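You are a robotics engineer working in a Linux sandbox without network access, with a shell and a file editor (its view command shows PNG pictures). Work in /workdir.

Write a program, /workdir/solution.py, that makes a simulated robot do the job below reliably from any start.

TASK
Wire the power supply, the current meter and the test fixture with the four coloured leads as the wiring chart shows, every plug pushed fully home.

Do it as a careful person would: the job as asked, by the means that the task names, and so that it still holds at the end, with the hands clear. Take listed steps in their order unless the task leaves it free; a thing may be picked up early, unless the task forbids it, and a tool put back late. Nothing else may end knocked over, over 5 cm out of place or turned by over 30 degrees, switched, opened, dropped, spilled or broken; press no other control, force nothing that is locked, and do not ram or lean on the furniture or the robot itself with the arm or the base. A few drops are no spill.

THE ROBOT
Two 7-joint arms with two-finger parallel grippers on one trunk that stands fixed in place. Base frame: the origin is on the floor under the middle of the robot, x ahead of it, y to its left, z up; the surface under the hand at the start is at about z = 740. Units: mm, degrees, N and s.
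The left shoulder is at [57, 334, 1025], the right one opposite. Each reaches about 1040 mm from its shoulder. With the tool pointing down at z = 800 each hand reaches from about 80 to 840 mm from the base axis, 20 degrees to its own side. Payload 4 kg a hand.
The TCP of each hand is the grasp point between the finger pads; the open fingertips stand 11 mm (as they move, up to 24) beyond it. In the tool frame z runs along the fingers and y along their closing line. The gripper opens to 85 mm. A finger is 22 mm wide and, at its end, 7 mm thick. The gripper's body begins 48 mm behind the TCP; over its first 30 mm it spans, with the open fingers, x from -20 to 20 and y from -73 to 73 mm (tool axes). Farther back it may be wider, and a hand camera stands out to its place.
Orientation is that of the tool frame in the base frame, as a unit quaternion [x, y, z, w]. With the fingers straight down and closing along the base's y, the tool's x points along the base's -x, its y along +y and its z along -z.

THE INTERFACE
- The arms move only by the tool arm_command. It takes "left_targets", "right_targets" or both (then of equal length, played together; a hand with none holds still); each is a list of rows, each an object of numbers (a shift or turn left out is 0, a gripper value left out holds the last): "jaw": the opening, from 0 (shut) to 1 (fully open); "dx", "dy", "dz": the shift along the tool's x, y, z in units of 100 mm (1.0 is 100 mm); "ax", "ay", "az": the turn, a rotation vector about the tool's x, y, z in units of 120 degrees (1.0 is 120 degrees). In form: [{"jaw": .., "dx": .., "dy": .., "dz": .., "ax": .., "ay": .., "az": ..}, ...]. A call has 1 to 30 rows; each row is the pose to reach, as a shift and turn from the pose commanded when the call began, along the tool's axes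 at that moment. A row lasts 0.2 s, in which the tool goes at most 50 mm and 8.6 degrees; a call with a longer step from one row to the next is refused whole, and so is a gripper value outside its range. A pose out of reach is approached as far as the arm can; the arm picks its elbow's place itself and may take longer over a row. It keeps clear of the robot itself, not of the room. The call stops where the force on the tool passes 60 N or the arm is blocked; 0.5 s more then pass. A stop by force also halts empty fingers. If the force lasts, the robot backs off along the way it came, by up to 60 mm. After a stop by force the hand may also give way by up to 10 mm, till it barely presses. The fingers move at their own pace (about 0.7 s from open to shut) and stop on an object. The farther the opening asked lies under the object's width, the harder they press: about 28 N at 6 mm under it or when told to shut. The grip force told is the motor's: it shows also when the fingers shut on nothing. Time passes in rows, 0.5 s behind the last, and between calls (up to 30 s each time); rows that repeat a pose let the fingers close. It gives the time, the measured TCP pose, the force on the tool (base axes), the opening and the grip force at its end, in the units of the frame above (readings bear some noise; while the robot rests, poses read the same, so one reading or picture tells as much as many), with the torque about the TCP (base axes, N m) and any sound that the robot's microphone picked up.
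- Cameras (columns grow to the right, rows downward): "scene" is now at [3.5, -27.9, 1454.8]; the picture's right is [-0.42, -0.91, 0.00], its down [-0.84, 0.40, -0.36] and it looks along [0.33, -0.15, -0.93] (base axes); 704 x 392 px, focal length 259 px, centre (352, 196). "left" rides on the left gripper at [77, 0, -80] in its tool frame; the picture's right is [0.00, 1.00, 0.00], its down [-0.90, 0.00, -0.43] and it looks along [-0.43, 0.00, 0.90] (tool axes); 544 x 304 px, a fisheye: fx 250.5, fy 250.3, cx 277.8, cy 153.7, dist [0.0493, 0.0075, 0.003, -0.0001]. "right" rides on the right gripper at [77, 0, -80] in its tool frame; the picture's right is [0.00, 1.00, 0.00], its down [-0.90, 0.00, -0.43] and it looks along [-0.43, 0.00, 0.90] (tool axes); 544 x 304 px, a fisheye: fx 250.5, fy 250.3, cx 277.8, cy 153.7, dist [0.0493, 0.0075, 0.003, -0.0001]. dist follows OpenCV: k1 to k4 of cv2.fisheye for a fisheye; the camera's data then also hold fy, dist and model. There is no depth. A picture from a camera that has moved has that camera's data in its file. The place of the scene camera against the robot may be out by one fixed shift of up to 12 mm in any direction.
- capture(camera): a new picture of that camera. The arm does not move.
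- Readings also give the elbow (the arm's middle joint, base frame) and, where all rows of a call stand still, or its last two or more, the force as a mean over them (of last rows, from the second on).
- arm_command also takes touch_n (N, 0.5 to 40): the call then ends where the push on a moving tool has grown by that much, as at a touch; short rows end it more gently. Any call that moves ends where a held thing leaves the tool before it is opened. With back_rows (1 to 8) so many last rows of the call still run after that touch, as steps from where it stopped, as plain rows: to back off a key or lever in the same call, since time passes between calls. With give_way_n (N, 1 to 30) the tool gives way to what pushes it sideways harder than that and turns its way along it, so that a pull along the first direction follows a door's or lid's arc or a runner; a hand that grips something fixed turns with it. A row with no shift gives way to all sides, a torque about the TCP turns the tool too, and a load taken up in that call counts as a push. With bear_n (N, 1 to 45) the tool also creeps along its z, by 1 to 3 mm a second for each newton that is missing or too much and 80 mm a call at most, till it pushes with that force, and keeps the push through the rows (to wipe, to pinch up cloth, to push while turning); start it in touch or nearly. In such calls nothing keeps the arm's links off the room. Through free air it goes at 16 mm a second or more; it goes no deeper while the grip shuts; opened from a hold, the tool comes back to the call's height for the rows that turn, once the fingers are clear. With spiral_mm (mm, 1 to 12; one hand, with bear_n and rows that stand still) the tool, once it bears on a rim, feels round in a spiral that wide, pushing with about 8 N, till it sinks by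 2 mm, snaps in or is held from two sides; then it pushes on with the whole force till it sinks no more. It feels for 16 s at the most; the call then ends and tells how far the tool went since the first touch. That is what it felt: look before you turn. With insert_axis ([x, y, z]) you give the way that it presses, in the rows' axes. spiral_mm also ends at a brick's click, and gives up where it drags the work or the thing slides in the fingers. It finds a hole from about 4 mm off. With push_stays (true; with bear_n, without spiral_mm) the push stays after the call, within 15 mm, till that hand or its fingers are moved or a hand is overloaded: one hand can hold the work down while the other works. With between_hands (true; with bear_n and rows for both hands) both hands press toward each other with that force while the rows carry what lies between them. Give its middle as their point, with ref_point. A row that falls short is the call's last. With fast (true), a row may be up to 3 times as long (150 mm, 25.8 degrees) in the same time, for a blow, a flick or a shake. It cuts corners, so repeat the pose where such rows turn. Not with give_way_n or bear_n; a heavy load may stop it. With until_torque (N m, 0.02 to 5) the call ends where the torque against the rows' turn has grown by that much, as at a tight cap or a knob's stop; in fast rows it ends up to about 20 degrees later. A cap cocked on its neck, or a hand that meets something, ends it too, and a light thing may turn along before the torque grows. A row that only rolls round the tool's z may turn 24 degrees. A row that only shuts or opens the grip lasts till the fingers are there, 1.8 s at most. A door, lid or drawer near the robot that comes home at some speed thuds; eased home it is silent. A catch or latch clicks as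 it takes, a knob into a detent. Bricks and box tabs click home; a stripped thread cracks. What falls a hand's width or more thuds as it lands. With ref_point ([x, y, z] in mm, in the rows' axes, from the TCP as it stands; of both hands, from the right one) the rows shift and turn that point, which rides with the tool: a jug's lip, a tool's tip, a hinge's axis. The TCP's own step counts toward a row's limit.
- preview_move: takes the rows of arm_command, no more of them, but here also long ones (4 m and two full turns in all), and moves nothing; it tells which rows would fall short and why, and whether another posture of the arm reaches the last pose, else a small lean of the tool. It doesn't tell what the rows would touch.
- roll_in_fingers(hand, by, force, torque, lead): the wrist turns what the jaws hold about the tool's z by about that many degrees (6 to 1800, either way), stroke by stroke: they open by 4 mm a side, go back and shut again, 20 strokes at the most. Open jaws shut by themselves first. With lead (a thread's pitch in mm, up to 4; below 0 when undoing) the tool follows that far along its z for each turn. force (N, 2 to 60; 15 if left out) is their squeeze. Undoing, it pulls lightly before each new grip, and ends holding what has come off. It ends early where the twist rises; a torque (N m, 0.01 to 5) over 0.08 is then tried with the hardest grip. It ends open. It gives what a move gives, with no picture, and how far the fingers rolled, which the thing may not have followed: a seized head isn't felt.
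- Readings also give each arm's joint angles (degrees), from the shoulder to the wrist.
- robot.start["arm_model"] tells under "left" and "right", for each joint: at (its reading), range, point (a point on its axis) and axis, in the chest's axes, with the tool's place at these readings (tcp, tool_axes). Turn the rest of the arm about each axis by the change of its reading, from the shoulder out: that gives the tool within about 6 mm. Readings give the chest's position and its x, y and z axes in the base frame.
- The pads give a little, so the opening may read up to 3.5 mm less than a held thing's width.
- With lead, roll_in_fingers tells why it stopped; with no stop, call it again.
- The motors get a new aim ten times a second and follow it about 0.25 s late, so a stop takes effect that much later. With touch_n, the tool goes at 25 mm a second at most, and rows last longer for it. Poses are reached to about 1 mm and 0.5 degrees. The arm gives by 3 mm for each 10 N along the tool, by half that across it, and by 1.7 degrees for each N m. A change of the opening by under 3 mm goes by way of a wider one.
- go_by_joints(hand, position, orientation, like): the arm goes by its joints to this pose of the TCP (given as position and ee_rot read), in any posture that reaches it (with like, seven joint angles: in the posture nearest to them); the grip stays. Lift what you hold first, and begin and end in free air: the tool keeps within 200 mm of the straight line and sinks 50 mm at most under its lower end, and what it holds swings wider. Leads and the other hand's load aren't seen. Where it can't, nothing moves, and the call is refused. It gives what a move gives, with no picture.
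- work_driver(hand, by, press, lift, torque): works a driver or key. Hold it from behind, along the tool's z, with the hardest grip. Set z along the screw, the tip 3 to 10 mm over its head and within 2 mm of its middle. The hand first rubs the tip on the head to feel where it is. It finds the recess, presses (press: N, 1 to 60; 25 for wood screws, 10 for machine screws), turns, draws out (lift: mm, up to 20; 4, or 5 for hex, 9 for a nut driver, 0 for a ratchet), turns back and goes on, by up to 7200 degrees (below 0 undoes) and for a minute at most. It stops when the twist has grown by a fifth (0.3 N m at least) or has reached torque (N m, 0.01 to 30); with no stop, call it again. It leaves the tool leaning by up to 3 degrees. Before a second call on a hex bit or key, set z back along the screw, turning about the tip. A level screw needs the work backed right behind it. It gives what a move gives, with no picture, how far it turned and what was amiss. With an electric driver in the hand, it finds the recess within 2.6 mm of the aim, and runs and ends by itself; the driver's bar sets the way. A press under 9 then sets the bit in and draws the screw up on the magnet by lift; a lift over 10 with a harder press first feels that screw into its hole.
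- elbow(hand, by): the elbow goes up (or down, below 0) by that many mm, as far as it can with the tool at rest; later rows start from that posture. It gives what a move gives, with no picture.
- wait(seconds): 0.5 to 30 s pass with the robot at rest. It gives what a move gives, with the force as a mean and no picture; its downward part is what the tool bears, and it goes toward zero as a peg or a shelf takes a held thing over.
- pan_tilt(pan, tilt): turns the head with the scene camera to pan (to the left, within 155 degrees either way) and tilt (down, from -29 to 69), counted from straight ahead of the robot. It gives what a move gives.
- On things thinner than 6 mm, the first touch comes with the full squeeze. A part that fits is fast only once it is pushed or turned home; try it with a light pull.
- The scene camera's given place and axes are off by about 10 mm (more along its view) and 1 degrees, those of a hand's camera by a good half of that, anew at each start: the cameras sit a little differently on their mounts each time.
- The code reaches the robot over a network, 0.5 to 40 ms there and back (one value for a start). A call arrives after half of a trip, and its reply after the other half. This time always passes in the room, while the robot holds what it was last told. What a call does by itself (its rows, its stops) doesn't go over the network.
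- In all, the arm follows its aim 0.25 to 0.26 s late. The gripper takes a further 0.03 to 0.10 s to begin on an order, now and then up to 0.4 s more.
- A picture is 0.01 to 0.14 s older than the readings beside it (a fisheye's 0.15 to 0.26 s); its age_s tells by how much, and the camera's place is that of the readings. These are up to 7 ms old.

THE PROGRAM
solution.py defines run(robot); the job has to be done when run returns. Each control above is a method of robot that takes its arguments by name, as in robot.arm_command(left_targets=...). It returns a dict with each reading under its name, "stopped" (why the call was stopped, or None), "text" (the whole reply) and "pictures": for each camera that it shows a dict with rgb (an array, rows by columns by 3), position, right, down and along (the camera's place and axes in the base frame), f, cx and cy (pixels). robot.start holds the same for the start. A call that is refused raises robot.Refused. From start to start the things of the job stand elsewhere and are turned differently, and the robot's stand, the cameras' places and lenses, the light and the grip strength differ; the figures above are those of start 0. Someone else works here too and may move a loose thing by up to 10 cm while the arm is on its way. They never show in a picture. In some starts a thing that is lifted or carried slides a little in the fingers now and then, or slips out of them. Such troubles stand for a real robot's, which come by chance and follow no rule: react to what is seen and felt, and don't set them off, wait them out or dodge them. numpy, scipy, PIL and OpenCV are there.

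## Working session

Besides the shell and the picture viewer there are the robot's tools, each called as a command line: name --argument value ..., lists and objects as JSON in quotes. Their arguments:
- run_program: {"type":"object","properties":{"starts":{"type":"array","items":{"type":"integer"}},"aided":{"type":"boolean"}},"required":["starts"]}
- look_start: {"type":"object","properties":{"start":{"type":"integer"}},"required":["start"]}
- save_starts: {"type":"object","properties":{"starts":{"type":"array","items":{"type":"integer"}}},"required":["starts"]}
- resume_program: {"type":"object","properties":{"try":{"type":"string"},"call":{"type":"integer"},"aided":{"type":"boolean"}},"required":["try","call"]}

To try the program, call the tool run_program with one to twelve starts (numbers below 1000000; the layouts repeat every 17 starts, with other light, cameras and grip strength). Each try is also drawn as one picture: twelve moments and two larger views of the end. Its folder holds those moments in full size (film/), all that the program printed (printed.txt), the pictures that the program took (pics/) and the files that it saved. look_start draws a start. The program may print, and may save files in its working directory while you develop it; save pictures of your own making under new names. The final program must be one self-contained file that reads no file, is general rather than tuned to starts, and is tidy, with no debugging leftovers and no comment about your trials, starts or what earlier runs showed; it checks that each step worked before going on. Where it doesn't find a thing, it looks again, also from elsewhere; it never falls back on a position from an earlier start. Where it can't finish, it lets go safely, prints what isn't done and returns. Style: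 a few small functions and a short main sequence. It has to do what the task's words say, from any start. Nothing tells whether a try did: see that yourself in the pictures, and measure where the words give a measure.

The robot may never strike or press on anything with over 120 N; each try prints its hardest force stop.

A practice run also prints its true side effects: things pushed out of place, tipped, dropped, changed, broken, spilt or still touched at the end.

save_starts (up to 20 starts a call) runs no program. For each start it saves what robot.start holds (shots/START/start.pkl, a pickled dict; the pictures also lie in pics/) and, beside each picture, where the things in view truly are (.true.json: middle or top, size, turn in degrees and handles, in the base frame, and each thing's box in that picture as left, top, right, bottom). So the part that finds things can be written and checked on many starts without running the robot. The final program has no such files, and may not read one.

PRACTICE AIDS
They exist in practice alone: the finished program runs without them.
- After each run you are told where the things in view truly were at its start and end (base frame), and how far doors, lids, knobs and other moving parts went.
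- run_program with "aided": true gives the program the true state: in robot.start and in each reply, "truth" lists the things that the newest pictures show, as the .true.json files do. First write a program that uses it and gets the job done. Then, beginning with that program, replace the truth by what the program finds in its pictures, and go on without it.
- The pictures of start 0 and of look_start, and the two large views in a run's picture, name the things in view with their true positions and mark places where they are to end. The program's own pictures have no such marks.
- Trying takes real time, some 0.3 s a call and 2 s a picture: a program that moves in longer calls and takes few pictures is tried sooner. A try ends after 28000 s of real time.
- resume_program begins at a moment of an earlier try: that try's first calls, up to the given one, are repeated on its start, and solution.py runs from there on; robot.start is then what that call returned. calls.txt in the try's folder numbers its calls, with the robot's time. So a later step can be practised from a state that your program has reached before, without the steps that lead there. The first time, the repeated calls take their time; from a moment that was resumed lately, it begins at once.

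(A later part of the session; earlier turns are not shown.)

View /workdir/tmp/a.png

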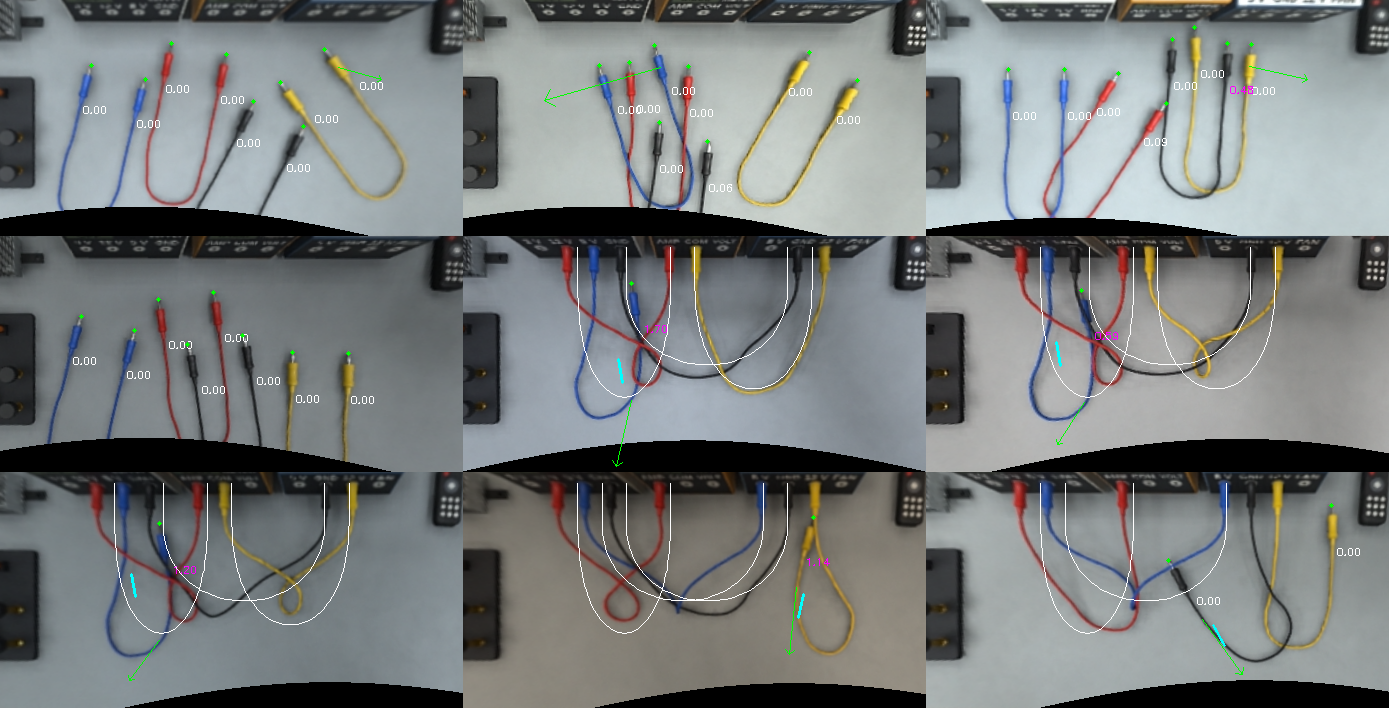

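```bash
cd /workdir && ls && wc -l src/* && cat src/a_base.py
```

```text
build.py
dev
pics
runs
shots
solution.py
src
start0
tmp
  355 src/a_base.py
  150 src/b_vis.py
  151 src/c_plan.py
  293 src/d_act.py
   51 src/z_dev.py
 1000 total
"""Wires the supply, the meter and the fixture with the four leads. Units: mm, degrees, N."""
import copy
import functools
import itertools

import cv2
import numpy as np
from scipy import ndimage
from scipy.optimize import least_squares
from scipy.spatial.transform import Rotation
from scipy.stats import siegelslopes

# The sockets' places along the row of instruments (to the left of the meter's COM).
SOCKETS = {
    "supply 3 V": 198, "supply 12 V": 164, "supply 5 V": 130, "supply GND": 96,
    "meter AMP": 34, "meter COM": 0, "meter VOLT": -34,
    "fixture 5 V": -96, "fixture GND": -130, "fixture 12 V": -164, "fixture FAN": -198,
}
CHART = {
    "red": ("supply 12 V", "meter AMP"),
    "yellow": ("meter COM", "fixture 12 V"),
    "blue": ("supply 5 V", "fixture 5 V"),
    "black": ("supply GND", "fixture GND"),
}
WIRED = [socket for pair in CHART.values() for socket in pair]
TABLE, SOCKET_HEIGHT, PANEL_HEIGHT = 740.0, 35.0, 82.0
# A plug's outline: its radius against the distance back from the pin's tip.
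PROFILE = np.array([(15, 5.2), (16.5, 6), (21, 6), (25, 5.4), (38, 5.4), (42, 6), (44.5, 6), (47, 3.3),
                    (56, 2.6), (56.5, 1.9), (66, 1.9)])
PIN, MIDDLE, REAR, RADIUS, CABLE = 15.0, 31.0, 56.0, 6.0, 350.0
# Nearly shut, the fingers end FINGER beyond the TCP; their pads reach PAD ahead and back.
FINGER, PAD = 24.3, 11.0
# The pads take a plug GRIP behind its tip; they come down on it, and leave it, opened to JAW.
GRIP, JAW = 33.0, 19.0
ROUNDS = 30
UP = np.array([0.0, 0.0, 1.0])


def heading(yaw):
    yaw = np.radians(yaw)
    return np.stack([np.cos(yaw), np.sin(yaw), np.zeros_like(yaw)], -1)


def tool_axes(yaw, lean):
    """Fingers down and closing across the heading yaw, their tips leaning ahead by lean."""
    return Rotation.from_euler("ZY", [yaw, 180 - lean], degrees=True).as_matrix()


def turn_between(a, b):
    return Rotation.from_matrix(a.T @ b).as_rotvec(degrees=True)


def grid(origin, *axes):
    """The points origin + a * u + b * v + ... for pairs (values, unit vector)."""
    values = np.meshgrid(*[a for a, _ in axes], indexing="ij", sparse=True)
    return origin + sum(v[..., None] * unit for v, (_, unit) in zip(values, axes))


class Plug:
    """A plug by its colour, the middle of its body and the way that its pin points."""

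    def __init__(self, colour, middle, yaw, pitch=0.0):
        self.colour, self.middle, self.yaw, self.pitch = colour, middle, (yaw + 180) % 360 - 180, pitch
        self.across = heading(yaw + 90)
        self.axis = heading(yaw) * np.cos(np.radians(pitch)) + UP * np.sin(np.radians(pitch))
        self.score = 0.0

    def at(self, back):
        """The point of the axis that lies so far behind the pin's tip."""
        return self.middle + (MIDDLE - back) * self.axis

    def changed(self, change):
        """Shifted (ahead, left, up) and turned (yaw, pitch)."""
        shift = change[0] * self.axis + change[1] * self.across + change[2] * np.cross(self.axis, self.across)
        return Plug(self.colour, self.middle + shift, self.yaw + change[3], self.pitch + change[4])

    def distance(self, other):
        return np.linalg.norm(self.middle - other.middle)


class Row:
    """The row of sockets in the instruments' front panels."""

    def __init__(self, middle, yaw):
        self.middle, self.yaw, self.ahead, self.left = middle, yaw, heading(yaw), heading(yaw + 90)

    def at(self, out, left, up=0.0):
        return self.middle - out * self.ahead + left * self.left + up * UP

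    def out(self, points):
        return (self.middle - points) @ self.ahead

    def sockets(self):
        return np.array([self.at(0, left) for left in SOCKETS.values()])

    def home(self, colour, socket):
        """A plug that is pushed fully into this socket."""
        return Plug(colour, self.at(MIDDLE - PIN, SOCKETS[socket]), self.yaw)


class View:
    """A hand camera's picture; mount (mm, centiradians) corrects the camera's given place."""

    def __init__(self, picture, mount):
        self.picture = picture
        self.rgb = np.asarray(picture["rgb"], np.float32)
        self.set_mount(mount)

    def set_mount(self, mount):
        given = np.stack([self.picture[k] for k in ("right", "down", "along")], 1)
        self.position = self.picture["position"] + given @ mount[:3]
        self.axes = given @ Rotation.from_rotvec(mount[3:] / 100).as_matrix()

    def project(self, points):
        pic = self.picture
        x, y, z = np.moveaxis((points - self.position) @ self.axes, -1, 0)
        r = np.hypot(x, y) + 1e-9
        angle = np.arctan2(r, z)
        scale = angle * np.polyval(np.r_[pic["dist"][::-1], 1], angle ** 2) / r
        return np.stack([x * scale * pic["f"] + pic["cx"], y * scale * pic["fy"] + pic["cy"]], -1)

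    def sample(self, points, image):
        """An image's values at a 2-D array of points; NaN outside the picture."""
        return cv2.remap(image, self.project(points).astype(np.float32), None, cv2.INTER_LINEAR,
                         borderValue=(np.nan,) * 4)

    def find_colours(self, row):
        """Rates each pixel (0 to 1) for each lead's colour, in the light that the table shows."""
        table = grid(row.at(0, 0, -SOCKET_HEIGHT), (np.arange(5, 260, 6.0), -row.ahead),
                     (np.arange(-270, 270, 6.0), row.left))
        table = self.sample(table, self.rgb).reshape(-1, 3)
        table = table[np.isfinite(table[:, 0])]
        table = table if len(table) > 50 else self.rgb.reshape(-1, 3)
        table = table[np.argsort(table.min(1))][len(table) * 6 // 10:len(table) * 9 // 10]
        r, g, b = np.moveaxis(self.rgb / np.median(table, 0), -1, 0)
        high, low = np.maximum(r, np.maximum(g, b)), np.minimum(r, np.minimum(g, b))
        light = np.maximum(high, 0.5)
        maps = {"red": np.minimum(r - g, r - 2 * g + b) / light / 0.68,
                "yellow": np.minimum(g - b, 2 * g - r - b) / light / 0.42,
                "blue": np.minimum(b - g, b - r) / light / 0.46,
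                "black": (0.63 - 2 * high + low) / 0.27, "any": np.ones_like(high)}
        self.maps = {colour: np.clip(value, 0, 1) for colour, value in maps.items()}
        return self

    def shadeless(self):
        """This view with black rated against what lies just left and right of it, which leaves shadows out."""
        view, high, span = copy.copy(self), self.rgb.max(2), np.ones((1, 17), np.uint8)
        around = cv2.morphologyEx(high, cv2.MORPH_CLOSE, span)
        darker = (around - high) / np.maximum(around - cv2.erode(high, span), 0.3 * around + 1)
        view.maps = {**self.maps, "black": self.maps["black"] * np.clip(1.2 * darker - 0.1, 0, 1)}
        return view

    def uncrossed(self, colour):
        """One colour's map, unknown where a lead of another bright colour is in front."""
        others = np.max([self.maps[other] for other in ("red", "yellow", "blue") if other != colour], 0)
        return np.where(cv2.dilate(others, None) > 0.25, np.float32(np.nan), self.maps[colour])

    def without(self, colour, *lines):
        """This view with lines (points, width) marked as unknown in one colour's map."""
        view = copy.copy(self)
        view.maps = {**self.maps, colour: self.maps[colour].copy()}
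        for points, width in lines:
            pixels = width * self.picture["f"] / np.linalg.norm(points[0] - self.position)
            line = np.int32(8 * self.project(points))
            cv2.polylines(view.maps[colour], [line], False, np.nan, int(pixels) + 1, shift=3)
        return view


class Arm:
    def __init__(self, robot, side):
        self.robot, self.side = robot, side
        self.sign = 1 if side == "left" else -1
        self.model = robot.start["arm_model"][side]
        self.chest = np.array(robot.start["chest position"], float)
        self.mount = np.zeros(6)
        self.snapped = False
        self.read(robot.start)

    def read(self, reply):
        self.position = np.array(reply[self.side + "_position"], float)
        self.axes = Rotation.from_quat(reply[self.side + "_ee_rot"]).as_matrix()
        self.force = np.array(reply[self.side + "_wrist_force"], float)
        self.opening, self.squeeze = reply[self.side + "_opening"], reply[self.side + "_grasp_force"]
        self.snapped |= any(line.startswith("heard") and "snap" in line for line in reply["text"].splitlines())
        return reply["stopped"]

    def command(self, rows, **options):
        return self.read(self.robot.arm_command(**{self.side + "_targets": rows}, **options))

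    def move(self, position, axes=None, step=40.0, jaw=None, rest=0, **options):
        """Goes straight to a pose and rests there for some rows; returns why it was stopped, or None."""
        axes = self.axes if axes is None else axes
        shift, turn = self.axes.T @ (position - self.position), turn_between(self.axes, axes)
        count = int(max(np.linalg.norm(shift) / step, np.linalg.norm(turn) / 7)) + 1
        whole = np.r_[shift / 100, turn / 120]
        rows = [dict(zip(("dx", "dy", "dz", "ax", "ay", "az"), map(float, whole * min(k / count, 1))))
                for k in range(1, min(count + rest, 30) + 1)]
        if jaw is not None:
            rows[0]["jaw"] = jaw / 85
        stopped = self.command(rows, **options)
        return self.move(position, axes, step, None, rest, **options) if count > 30 and not stopped else stopped

    def is_at(self, position, axes, mm, degrees):
        return (np.linalg.norm(position - self.position) < mm
                and np.linalg.norm(turn_between(self.axes, axes)) < degrees)

    def settle_at(self, position, axes, mm):
        for _ in range(3):
            if self.is_at(position, axes, mm, 1.0) or self.move(position, axes, step=15):
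                break
        return self.is_at(position, axes, 2.5, 2.5)

    def grip(self, width):
        self.command([{"jaw": width / 85}])

    def look(self):
        return View(self.robot.capture(camera=self.side)["pictures"][self.side], self.mount)

    def forward(self, joints):
        """The tool's place and axes, and a point of each joint, at these joint angles."""
        turn, shift, points = np.eye(3), self.chest, []
        change = np.radians(joints - self.model["at"])[:, None] * self.model["axis"]
        for point, step in zip(np.array(self.model["point"]), Rotation.from_rotvec(change).as_matrix()):
            points.append(turn @ point + shift)
            turn, shift = turn @ step, shift + turn @ (point - step @ point)
        return turn @ self.model["tcp"] + shift, turn @ np.array(self.model["tool_axes"]).T, points

    def posture(self, position, axes):
        """Joint angles for a pose with the elbow up and out, and their margin (degrees) to any limit."""
        def misfit(joints):
            tcp, tool, points = self.forward(joints)
            upper, line = points[3] - points[1], points[5] - points[1]
            out = np.cross(UP, line) / np.linalg.norm(line[:2])
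            swivel = np.arctan2(self.sign * upper @ out, upper @ np.cross(line, out) / np.linalg.norm(line))
            return np.r_[(tcp - position) / 2, turn_between(axes, tool), np.degrees(swivel) - 40]

        fit = least_squares(misfit, [0.0, 50, -50, 90, 60, 55, 90], max_nfev=30, xtol=1e-4)
        low, high = np.array(self.model["range"]).T
        low[3], low[5] = 20, 10
        return fit.x, min(np.min(fit.x - low), np.min(high - fit.x)) - 10 * np.abs(fit.fun).max()

    def travel(self, position, axes):
        """Goes through free air to a pose, and arrives with the elbow up and out."""
        like = self.posture(position, axes)[0]
        try:
            self.read(self.robot.go_by_joints(hand=self.side, position=position.tolist(), like=like.tolist(),
                                              orientation=Rotation.from_matrix(axes).as_quat().tolist()))
        except self.robot.Refused as refusal:
            note("REFUSED", refusal)  # DEV
            self.move(position, axes)

    def park(self):
        position, axes = np.array([420.0, self.sign * 480, 1020]), tool_axes(0, 0)
        if not self.is_at(position, axes, 20, 10):
            self.travel(position, axes)


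def ring_scores(view, points):
    """How much each point looks like the middle of a light ring round a dark hole."""
    grey = np.log(view.rgb.mean(2) + 10)

    def circle(radius, count):
        return np.stack([view.sample(points + radius * np.array([0, np.cos(a), np.sin(a)]), grey)
                         for a in np.arange(count) * 2 * np.pi / count])

    hole, ring, panel = circle(0, 1)[0], circle(5, 8), circle(10.5, 8)
    score = np.minimum(ring.min(0) - np.sort(panel, 0)[-2], 3 * (ring.mean(0) - hole))
    return np.clip(np.nan_to_num(score), 0, 0.5)


def find_row(view):
    """The rough place of the row of sockets, or None."""
    points = grid((TABLE + SOCKET_HEIGHT) * UP, (np.arange(400, 760, 2.0), heading(0)),
                  (np.arange(-450, 450, 1.0), heading(90)))
    score = ndimage.maximum_filter(ring_scores(view, points), (5, 9))
    best, row = 2.4, None
    for yaw in np.arange(-15, 15.1, 1.0):
        steps = np.round(Row(np.zeros(3), yaw).sockets()[:, :2] / [2, 1]).astype(int)
        total = ndimage.uniform_filter(sum(np.roll(score, -step, (0, 1)) for step in steps), (3, 5))
        peak = np.unravel_index(total.argmax(), total.shape)
        if total[peak] > best:
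            best, row = total[peak], Row(points[peak], yaw)
    return row


def ring_pixel(view, middle, left, reach):
    """The pixel of the ring that lies within reach of middle, or None."""
    def steps(half):
        return np.arange(-4 * half, 4 * half + 1) / 4

    radius = np.hypot(*np.meshgrid(steps(11), steps(11)))
    ring = cv2.GaussianBlur(np.float32((radius > 2.8) & (radius < 7.4)), (0, 0), 3)
    seen = view.sample(grid(middle, (steps(11 + reach), UP), (steps(11 + reach), left)), view.rgb).mean(2)
    match = cv2.matchTemplate(np.nan_to_num(seen), ring, cv2.TM_CCOEFF_NORMED)
    if match.max() < 0.88:
        return None
    i, j = np.array(ndimage.center_of_mass(np.maximum(match - match.max() + 0.05, 0))) / 4 - reach
    return view.project(middle + i * UP + j * left)


def fit_row(views, row, reaches):
    """Fits the row's place and the cameras' mounts to the rings in each arm's views; None if they disagree."""
    def misfit(values):
        for arm, mount in zip(views, values[4:].reshape(-1, 6)):
            arm.mount = mount.copy()
            for view in views[arm]:
                view.set_mount(mount)
        points = Row(values[:3], values[3]).sockets()
        return np.concatenate([view.project(points[k]) - pixel for view, k, pixel in rings] + [values[4:] / 50])

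    values = np.concatenate([row.middle, [row.yaw]] + [arm.mount for arm in views])
    for reach in reaches:
        rings = [(view, k, ring_pixel(view, point, row.left, reach))
                 for arm in views for view in views[arm] for k, point in enumerate(row.sockets())]
        rings = [ring for ring in rings if ring[2] is not None]
        if len(rings) < 15:
            return None
        values = least_squares(misfit, values, loss="soft_l1", f_scale=0.3).x
        row, error = Row(values[:3], values[3]), np.median(np.abs(misfit(values)))
    note("row" if len(views) > 1 else "  one", values.round(2).tolist(), len(rings), round(error, 2))  # DEV
    return row if error < 0.4 and len(rings) >= 28 * len(views) else None


def look_at_row(arm, row):
    """Pictures of the sockets from several sides."""
    poses = ((110, 20, 110, 0, 30), (70, -20, 55, 20, 32), (65, 130, 55, -25, 28), (15, 60, 125, 15, 8),
             (120, 20, 150, -10, -5))
    views, arm.mount = [], np.zeros(6)
    for out, aside, up, yaw, lean in poses:
        position, axes = row.at(out, arm.sign * aside, up), tool_axes(row.yaw + arm.sign * yaw, lean)
        if not views:
            arm.travel(position + 30 * UP, axes)
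        arm.move(position, axes, jaw=85, rest=3)
        views.append(arm.look())
    return views


def locate_sockets(arms):
    """The row of sockets, or None; finds each camera's mount on the way. Ends with the right hand parked."""
    for x, y in ((400, 0), (460, -100), (340, 100), (460, 100), (340, -100)):
        arms[0].park()
        position, axes = np.array([x, y, 930.0]), tool_axes(0, 30)
        arms[1].travel(position, axes)
        arms[1].move(position, axes, jaw=85)
        row, views = find_row(arms[1].look()), {}
        for arm, other in (arms[::-1], arms):
            if row:
                other.park()
                views[arm] = look_at_row(arm, row)
                row = fit_row({arm: views[arm]}, find_row(views[arm][0]) or row, (14, 7, 4))
        row = row and fit_row(views, row, (5,))
        if row:
            return row
    return None
```

```bash
cd /workdir && cat src/b_vis.py
```

```text
def seen_in(views, colour, points):
    """How much of a colour the views show at a 2-D array of points, as their mean."""
    seen = np.stack([view.sample(points, view.maps[colour]) for view in views])
    return np.float32(np.nansum(seen, 0) / np.maximum(np.isfinite(seen).sum(0), 1))


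@functools.lru_cache(None)
def plug_filter(yaw):
    """A filter (2 mm a cell) that answers to a plug's body at this heading, with its cable behind."""
    cells = grid(0, (np.arange(-36, 37, 2.0), heading(0)), (np.arange(-36, 37, 2.0), heading(90)))
    ahead, side = cells @ heading(yaw), np.abs(cells @ heading(yaw + 90))
    body = np.abs(ahead) < 14.5
    parts = ((0.45, body & (side < 2.5)), (0.45, body & (side > 2.5) & (side < 5.5)),
             (-0.7, body & (side > 9) & (side < 14)), (-0.2, (ahead > 19) & (ahead < 32) & (side < 6)),
             (0.1, (ahead < -17) & (ahead > -32) & (side < 2.1)),
             (-0.2, (ahead < -20) & (ahead > -30) & (side > 5) & (side < 10)))
    return np.float32(sum(weight * part / part.sum() for weight, part in parts))


def plug_guesses(views, row, colour, height):
    """Places in front of the instruments that look like a plug of this colour, the best first."""
    points = grid(row.at(0, 0, height - SOCKET_HEIGHT), (np.arange(-330, 50, 2.0), row.ahead),
                  (np.arange(-380, 380, 2.0), row.left))
    seen, yaws = seen_in(views, colour, points), range(-180, 180, 15)
    seen = cv2.morphologyEx(seen, cv2.MORPH_TOPHAT, cv2.getStructuringElement(cv2.MORPH_ELLIPSE, (15, 15)))
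    scores = np.stack([cv2.filter2D(seen, -1, plug_filter(yaw)) for yaw in yaws])
    best = scores.max(0) * (row.out(points) > 4) * (row.out(points) < 285)
    peaks, guesses = np.argwhere((best == ndimage.maximum_filter(best, 9)) & (best > 0.25)), []
    for i, j in sorted(peaks, key=lambda peak: -best[tuple(peak)])[:10]:
        for k in scores[:, i, j].argmax() - np.array([0, len(yaws) // 2]):
            guesses.append(Plug(colour, points[i, j], row.yaw + yaws[k]))
            guesses[-1].score = scores[k, i, j] + 0.6 * cable_behind(views, guesses[-1])
    return sorted(guesses, key=lambda guess: -guess.score)


def outline(view, plug, back, side):
    """The silhouette that a view would show of a plug, on a grid along and across it."""
    stations = np.arange(PROFILE[0, 0], PROFILE[-1, 0], 0.5)
    radius = np.interp(stations, *PROFILE.T)
    sight = plug.at(stations[:, None]) - view.position
    slant = np.abs(sight @ plug.axis) / np.linalg.norm(np.cross(sight, plug.axis), axis=1)
    offset = (back[:, None] - stations) / np.maximum(radius * slant, 0.6)
    width = (radius * np.sqrt(np.clip(1 - offset ** 2, 0, 1))).max(1)
    return np.float32(np.abs(side) < width[:, None])


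def fit_plug(views, plug, spread, dark=(0, 0)):
    """Lays the plug's outline on the pictures. spread: how far each of its five freedoms may go.

    dark: up to how far back, and from how far aside, a black plug has something dark behind it."""
    back, side = np.arange(4, 60, 0.5), np.arange(-10, 10.1, 0.5)
    maps = {view: view.uncrossed(plug.colour) for view in views}

    def pictured(view, pose):
        across = np.cross(pose.axis, pose.middle - view.position)
        points = grid(pose.at(0), (-back, pose.axis), (side, across / np.linalg.norm(across)))
        return view.sample(points, maps[view])

    def expected(view, pose):
        shape = outline(view, pose, back, side)
        blur = 2 * np.linalg.norm(pose.middle - view.position) / view.picture["f"]
        pin = (shape == 0) & (np.abs(side) < 3) & (back[:, None] < 20)
        unsure = (pin | (back[:, None] < dark[0]) & (np.abs(side) >= dark[1])) & (pose.colour == "black")
        return cv2.GaussianBlur(shape, (0, 0), 0.8 * blur), ~unsure / blur

    def seen(change):
        return np.array([pictured(view, plug.changed(change)) for view in views])

    change, prior = np.zeros(5), 1.0 / np.array(spread) ** 2
    for _ in range(9):
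        shapes, weights = map(np.array, zip(*[expected(view, plug.changed(change)) for view in views]))
        now = seen(change)
        slopes = np.stack([(seen(change + step) - now) / step.sum() for step in np.diag([0.4, 0.4, 0.4, 1, 1])], -1)
        weights = weights / np.sqrt(1 + ((now - shapes) / 0.4) ** 2)
        a = np.nan_to_num(slopes * weights[..., None]).reshape(-1, 5)
        b = np.nan_to_num((now - shapes) * weights).ravel()
        step = np.linalg.solve(a.T @ a + np.diag(prior), -a.T @ b - prior * change)
        change += np.clip(step, -3, 3)
        if np.abs(step).max() < 0.1:
            break
    fitted, good = plug.changed(change), weights > 0
    if good.sum() > 1200 and now[good].std() > 0.1:
        fitted.score = np.corrcoef(now[good], shapes[good])[0, 1]
    return fitted


def trace_arc(views, colour, start, yaw):
    """The arc that a cable follows back from a point: points 3 mm apart, their headings, and how clear it is."""
    kinks, bends = np.meshgrid(np.arange(-24, 25, 4.0), np.arange(-1.5, 1.51, 0.1))
    yaws = yaw + kinks.reshape(-1, 1) + bends.reshape(-1, 1) * np.arange(0, 78, 3)
    points = start - np.cumsum(3 * heading(yaws), 1)
    points[..., 2] = np.linspace(start[2], TABLE + 3, yaws.shape[1])
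    middle, *sides = [seen_in(views, colour, points + d * heading(yaws + 90)) for d in (0, -7, 7)]
    in_view = seen_in(views, "any", points).sum(1)
    ridge = (middle - np.maximum(*sides)).sum(1) / np.maximum(in_view, 12)
    return points[ridge.argmax()], yaws[ridge.argmax()], ridge.max()


def cable_behind(views, plug):
    """How clearly a cable runs on from a lying plug's rear."""
    return trace_arc(views, plug.colour, plug.at(REAR), plug.yaw)[2]


def trace_cable(views, plug):
    """Points and headings along the first stretch of a lying plug's cable."""
    points, yaws, _ = trace_arc(views, plug.colour, plug.at(REAR), plug.yaw)
    more, their_yaws, clear = trace_arc(views, plug.colour, points[-1], yaws[-1])
    return (np.vstack([points, more]), np.r_[yaws, their_yaws]) if clear > 0.3 else (points, yaws)


def find_seated(views, row, felt):
    """For each socket that holds a plug of the right colour, that plug. felt: the sockets where one went home."""
    seated, views = {}, [view.shadeless() for view in views]
    for colour, sockets in CHART.items():
        for socket in sockets:
            home = row.home(colour, socket)
            plug = fit_plug(views, home, (6, 0.3, 0.2, 0.3, 0.1), (39, 0))
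            note("  seat", socket, round(plug.score, 2), (plug.middle - home.middle).round(1), quiet=plug.score < 0.5)  # DEV
            if plug.score > (0.45 if socket in felt else 0.8) and -4 < row.out(plug.at(PIN)) < PIN - 2:
                seated[socket] = plug
    return seated


def find_loose(views, row, colour, seated):
    """The plugs of one colour that aren't among its seated ones."""
    found, count = [], 2 - len(seated)
    for height in (RADIUS, 16, 26, 36) * (count > 0):
        for guess in plug_guesses(views, row, colour, height)[:count + 3]:
            if all(guess.distance(other) > 10 for other in seated + found):
                plug = fit_plug(views, guess, (10, 10, 3, 20, 5))
                cable = cable_behind(views, plug)
                note("  cand", colour, height, round(plug.score, 2), round(cable, 2), (plug.middle - row.middle).round(), round(plug.yaw), round(plug.pitch), quiet=True)  # DEV
                plug.score -= max(0.0, (0.55 if colour == "black" else 0.25) - cable)
                if plug.score > 0.62 and all(plug.distance(other) > 10 for other in seated + found):
                    found.append(plug)
                if sum(plug.score > 0.85 for plug in found) == count:
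                    return [plug for plug in found if plug.score > 0.85]
    return sorted(found, key=lambda plug: -plug.score)[:count]


def clutter(views, spot, yaw, jaw=JAW):
    """For each colour, how much of it (1 is a cable right across) is in the way of fingers coming down on a spot."""
    along, across, up = np.arange(-12, 12.1, 2), np.linspace(-1, 1, 21) * (jaw / 2 + 7), np.arange(2, 41, 2.0)
    points = grid(spot * [1, 1, 0] + TABLE * UP, (along, heading(yaw)), (across, heading(yaw + 90)),
                  (up, UP - 0.18 * heading(yaw))).reshape(-1, len(up), 3)
    seen = [view.sample(points, cv2.merge([view.maps[colour] for colour in CHART])) for view in views]
    solid = np.nan_to_num(np.fmin.reduce(seen)).max(1)
    return np.clip((solid - 0.35) / 0.25, 0, 1).sum(0) / 35
```

```bash
cd /workdir && cat src/c_plan.py
```

```text
class Survey:
    """What two pictures from above show: the plugs in their sockets, the loose ones, and what covers these."""

    def __init__(self, views, row, felt):
        self.views, self.row = views, row
        self.seated, self.loose = find_seated(views, row, felt), []
        for colour in CHART:
            self.loose += find_loose(views, row, colour, self.seated_ends(colour))
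        self.count = len(self.seated) + len(self.loose)
        self.covers = {plug: clutter(self.without(plug), plug.at(GRIP), plug.yaw) for plug in self.loose}

    def seated_ends(self, colour):
        return [plug for plug in self.seated.values() if plug.colour == colour]

    def without(self, plug):
        """The views with a plug and the first stretch of its cable rubbed out."""
        body, cable = plug.at(np.array([[PIN + 4], [REAR - 9]])), trace_cable(self.views, plug)[0]
        return [view.without(plug.colour, (body, 17), (np.vstack([body, cable]), 9)) for view in self.views]

    def buried(self, spot):
        """How many of the leads that are wired at both ends lie over or round a spot."""
        return sum(enclosed(wired_path(self.row, colour), spot) for colour in CHART
                   if len(self.seated_ends(colour)) == 2)

    def gaps(self):
        """How far each seated plug stands out from the line that the others form."""
        left = np.array([SOCKETS[socket] for socket in self.seated])
        out = np.array([self.row.out(plug.at(PIN)) for plug in self.seated.values()])
        slope, usual = siegelslopes(out, left) if len(out) > 4 else (0.0, 1.0)
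        note("  gaps", dict(zip(left, out.round(1))), quiet=True)  # DEV
        return dict(zip(self.seated, out - slope * left - min(usual, 1.0)))


def look_from_above(arm, row, shift):
    """Two pictures of the table in front of the instruments."""
    views, places = [], [row.at(85 + shift[0], left + shift[1], 240) for left in (125, -125)]
    for place in sorted(places, key=lambda place: np.linalg.norm(place - arm.position)):
        place[1] = arm.sign * max(arm.sign * place[1], -120)
        arm.move(place, tool_axes(row.yaw, -8), step=45, jaw=85, rest=2)
        views.append(arm.look().find_colours(row))
        tag("survey")  # DEV
    return views


def lead_path(a, b):
    """Roughly where a lead lies whose plugs are at a and b, seen from above."""
    t = np.linspace(0, 1, 60)[:, None]
    for reach in np.arange(40, 400, 15):
        path = ((1 - t) ** 3 * a.at(REAR) + 3 * (1 - t) ** 2 * t * a.at(REAR + reach)
                + 3 * (1 - t) * t ** 2 * b.at(REAR + reach) + t ** 3 * b.at(REAR))
        if np.linalg.norm(np.diff(path, axis=0), axis=1).sum() > CABLE:
            break
    return np.float32(np.vstack([a.at(np.arange(0, REAR, 8)[:, None]), path, b.at(0)])[:, :2])


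@functools.lru_cache(None)
def wired_path(row, colour):
    return lead_path(*[row.home(colour, socket) for socket in CHART[colour]])


def enclosed(path, spot):
    """From 0 to 1, how surely a spot lies under a lead or within its bight."""
    return 1 / (1 + np.exp(-(cv2.pointPolygonTest(path, tuple(spot[:2]), True) + 22) / 7))


def beneath(path, spot):
    """From 0 to 1, how surely a lead is in the way of fingers that come down on a spot."""
    return 1 / (1 + np.exp((np.linalg.norm(path - spot[:2], axis=1).min() - 22) / 7))


def failures_at(spot, troubles):
    return sum(np.linalg.norm((spot - trouble)[:2]) < 14 for trouble in troubles)


def plan_order(survey, troubles):
    """The moves (plug, socket, its risk of being covered by then) in the order that covers the fewest plugs."""
    row, loose = survey.row, survey.loose
    options = [(k, socket) for k, plug in enumerate(loose) for socket in CHART[plug.colour]
               if socket not in survey.seated]
    note("  loose", [(p.colour, round(p.score, 2), (p.middle - row.at(0, 0, -35)).round().astype(int).tolist(), round(p.yaw), round(p.pitch), {c: round(float(v), 2) for c, v in zip(CHART, survey.covers[p]) if v > 0.05}) for p in loose])  # DEV

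    @functools.lru_cache(None)
    def risks(colour, made):
        """For each loose plug, the trouble that this lead gives it after these moves of the lead's plugs."""
        fixed = survey.seated_ends(colour) + [row.home(colour, socket) for _, socket in made]
        free = [plug for k, plug in enumerate(loose) if plug.colour == colour and k not in dict(made)]
        if not made or len(fixed + free) < 2:
            return [np.clip(6 * survey.covers[plug][list(CHART).index(colour)] - 0.3, 0, 1) for plug in loose]
        path = lead_path(*fixed, *free)
        if not free:
            return [2 * enclosed(path, plug.at(GRIP)) for plug in loose]
        return [beneath(path[:40], plug.at(GRIP)) if plug in free
                else beneath(path, plug.at(GRIP)) + 0.4 * enclosed(path, plug.at(GRIP)) for plug in loose]

    @functools.lru_cache(None)
    def best(made):
        risk = np.sum([risks(c, frozenset(m for m in made if loose[m[0]].colour == c)) for c in CHART], 0)
        choices = []
        for k, socket in options:
            if all(k != j and socket != other for j, other in made):
                way = loose[k].distance(row.home(None, socket)) / 250
                cost = 10 * risk[k] + way ** 2 + (0 if made else failures_at(loose[k].middle, troubles))
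                later, moves = best(made | {(k, socket)})
                choices.append((cost + later, [(loose[k], socket, risk[k])] + moves))
        return min(choices, key=lambda choice: choice[0], default=(0.0, []))

    note("  plan", round(best(frozenset())[0], 1), *[f"{p.colour[:3]}>{SOCKETS[s]}:{r:.1f}" for p, s, r in best(frozenset())[1]])  # DEV
    return best(frozenset())[1]


def free_place(survey, plug):
    """Where to lay a plug so that it is clear of other things and no wired lead will lie over it."""
    row, views = survey.row, survey.without(plug)
    ends = [end for end in survey.loose + list(survey.seated.values()) if end.colour == plug.colour]

    def cost(place):
        spot = place.at(GRIP)
        return (2 * sum(enclosed(wired_path(row, colour), spot) for colour in CHART) + place.distance(plug) / 300
                + clutter(views, spot, place.yaw, 40).sum() + 0.5 * clutter(views, place.at(6), place.yaw).sum()
                + sum(max(place.distance(end) - 230, 0) / 60 for end in ends))

    return min((Plug(plug.colour, row.at(out, left, RADIUS - SOCKET_HEIGHT), row.yaw + left / 12)
                for out in range(80, 231, 30) for left in range(-250, 231, 20)), key=cost)


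def plan_drag(survey, plug, troubles):
    """Where and at which heading to pinch a covered plug's cable, and the shift that draws the plug clear."""
    row, views = survey.row, survey.without(plug)
    points, yaws = trace_cable(survey.views, plug)

    def pinch_cost(k):
        return (clutter(views, points[k], yaws[k], 18).sum() + survey.buried(points[k]) + 0.012 * k
                + 0.5 * failures_at(points[k], troubles) + max(50 - row.out(points[k]), 0) / 20)

    def shift_cost(shift):
        pull = -shift @ heading(yaws[k])
        aside = shift + pull * heading(yaws[k])
        spot = plug.at(GRIP + pull) + aside * np.exp(-k / 15)
        astray = max(55 - row.out(spot), row.out(spot) - 230, row.out(points[k] + shift) - 295,
                     abs((spot - row.middle) @ row.left) - 235, abs((points[k] + shift - row.middle) @ row.left) - 245)
        return (clutter(views, spot, plug.yaw).sum() + 0.4 * clutter(views, spot, plug.yaw, 45).sum()
                + 0.3 * sum(clutter(views, points[k] + part * shift, yaws[k], 4).sum() for part in (0.4, 0.7, 1))
                + failures_at(spot, troubles) + max(astray, 0) / 20 + survey.buried(spot)
                + np.linalg.norm(aside) / 200 - survey.buried(plug.middle) * pull / 100)

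    k = min(range(4, len(points) - 2, 2), key=pinch_cost)
    shift = min((length * heading(yaws[k] + 180 + angle) for length in (45, 70, 95)
                 for angle in range(-80, 81, 20)), key=shift_cost)
    note("  drag", k, round(pinch_cost(k), 2), shift.round(), round(shift_cost(shift), 2))  # DEV
    return points[k], yaws[k], shift
```

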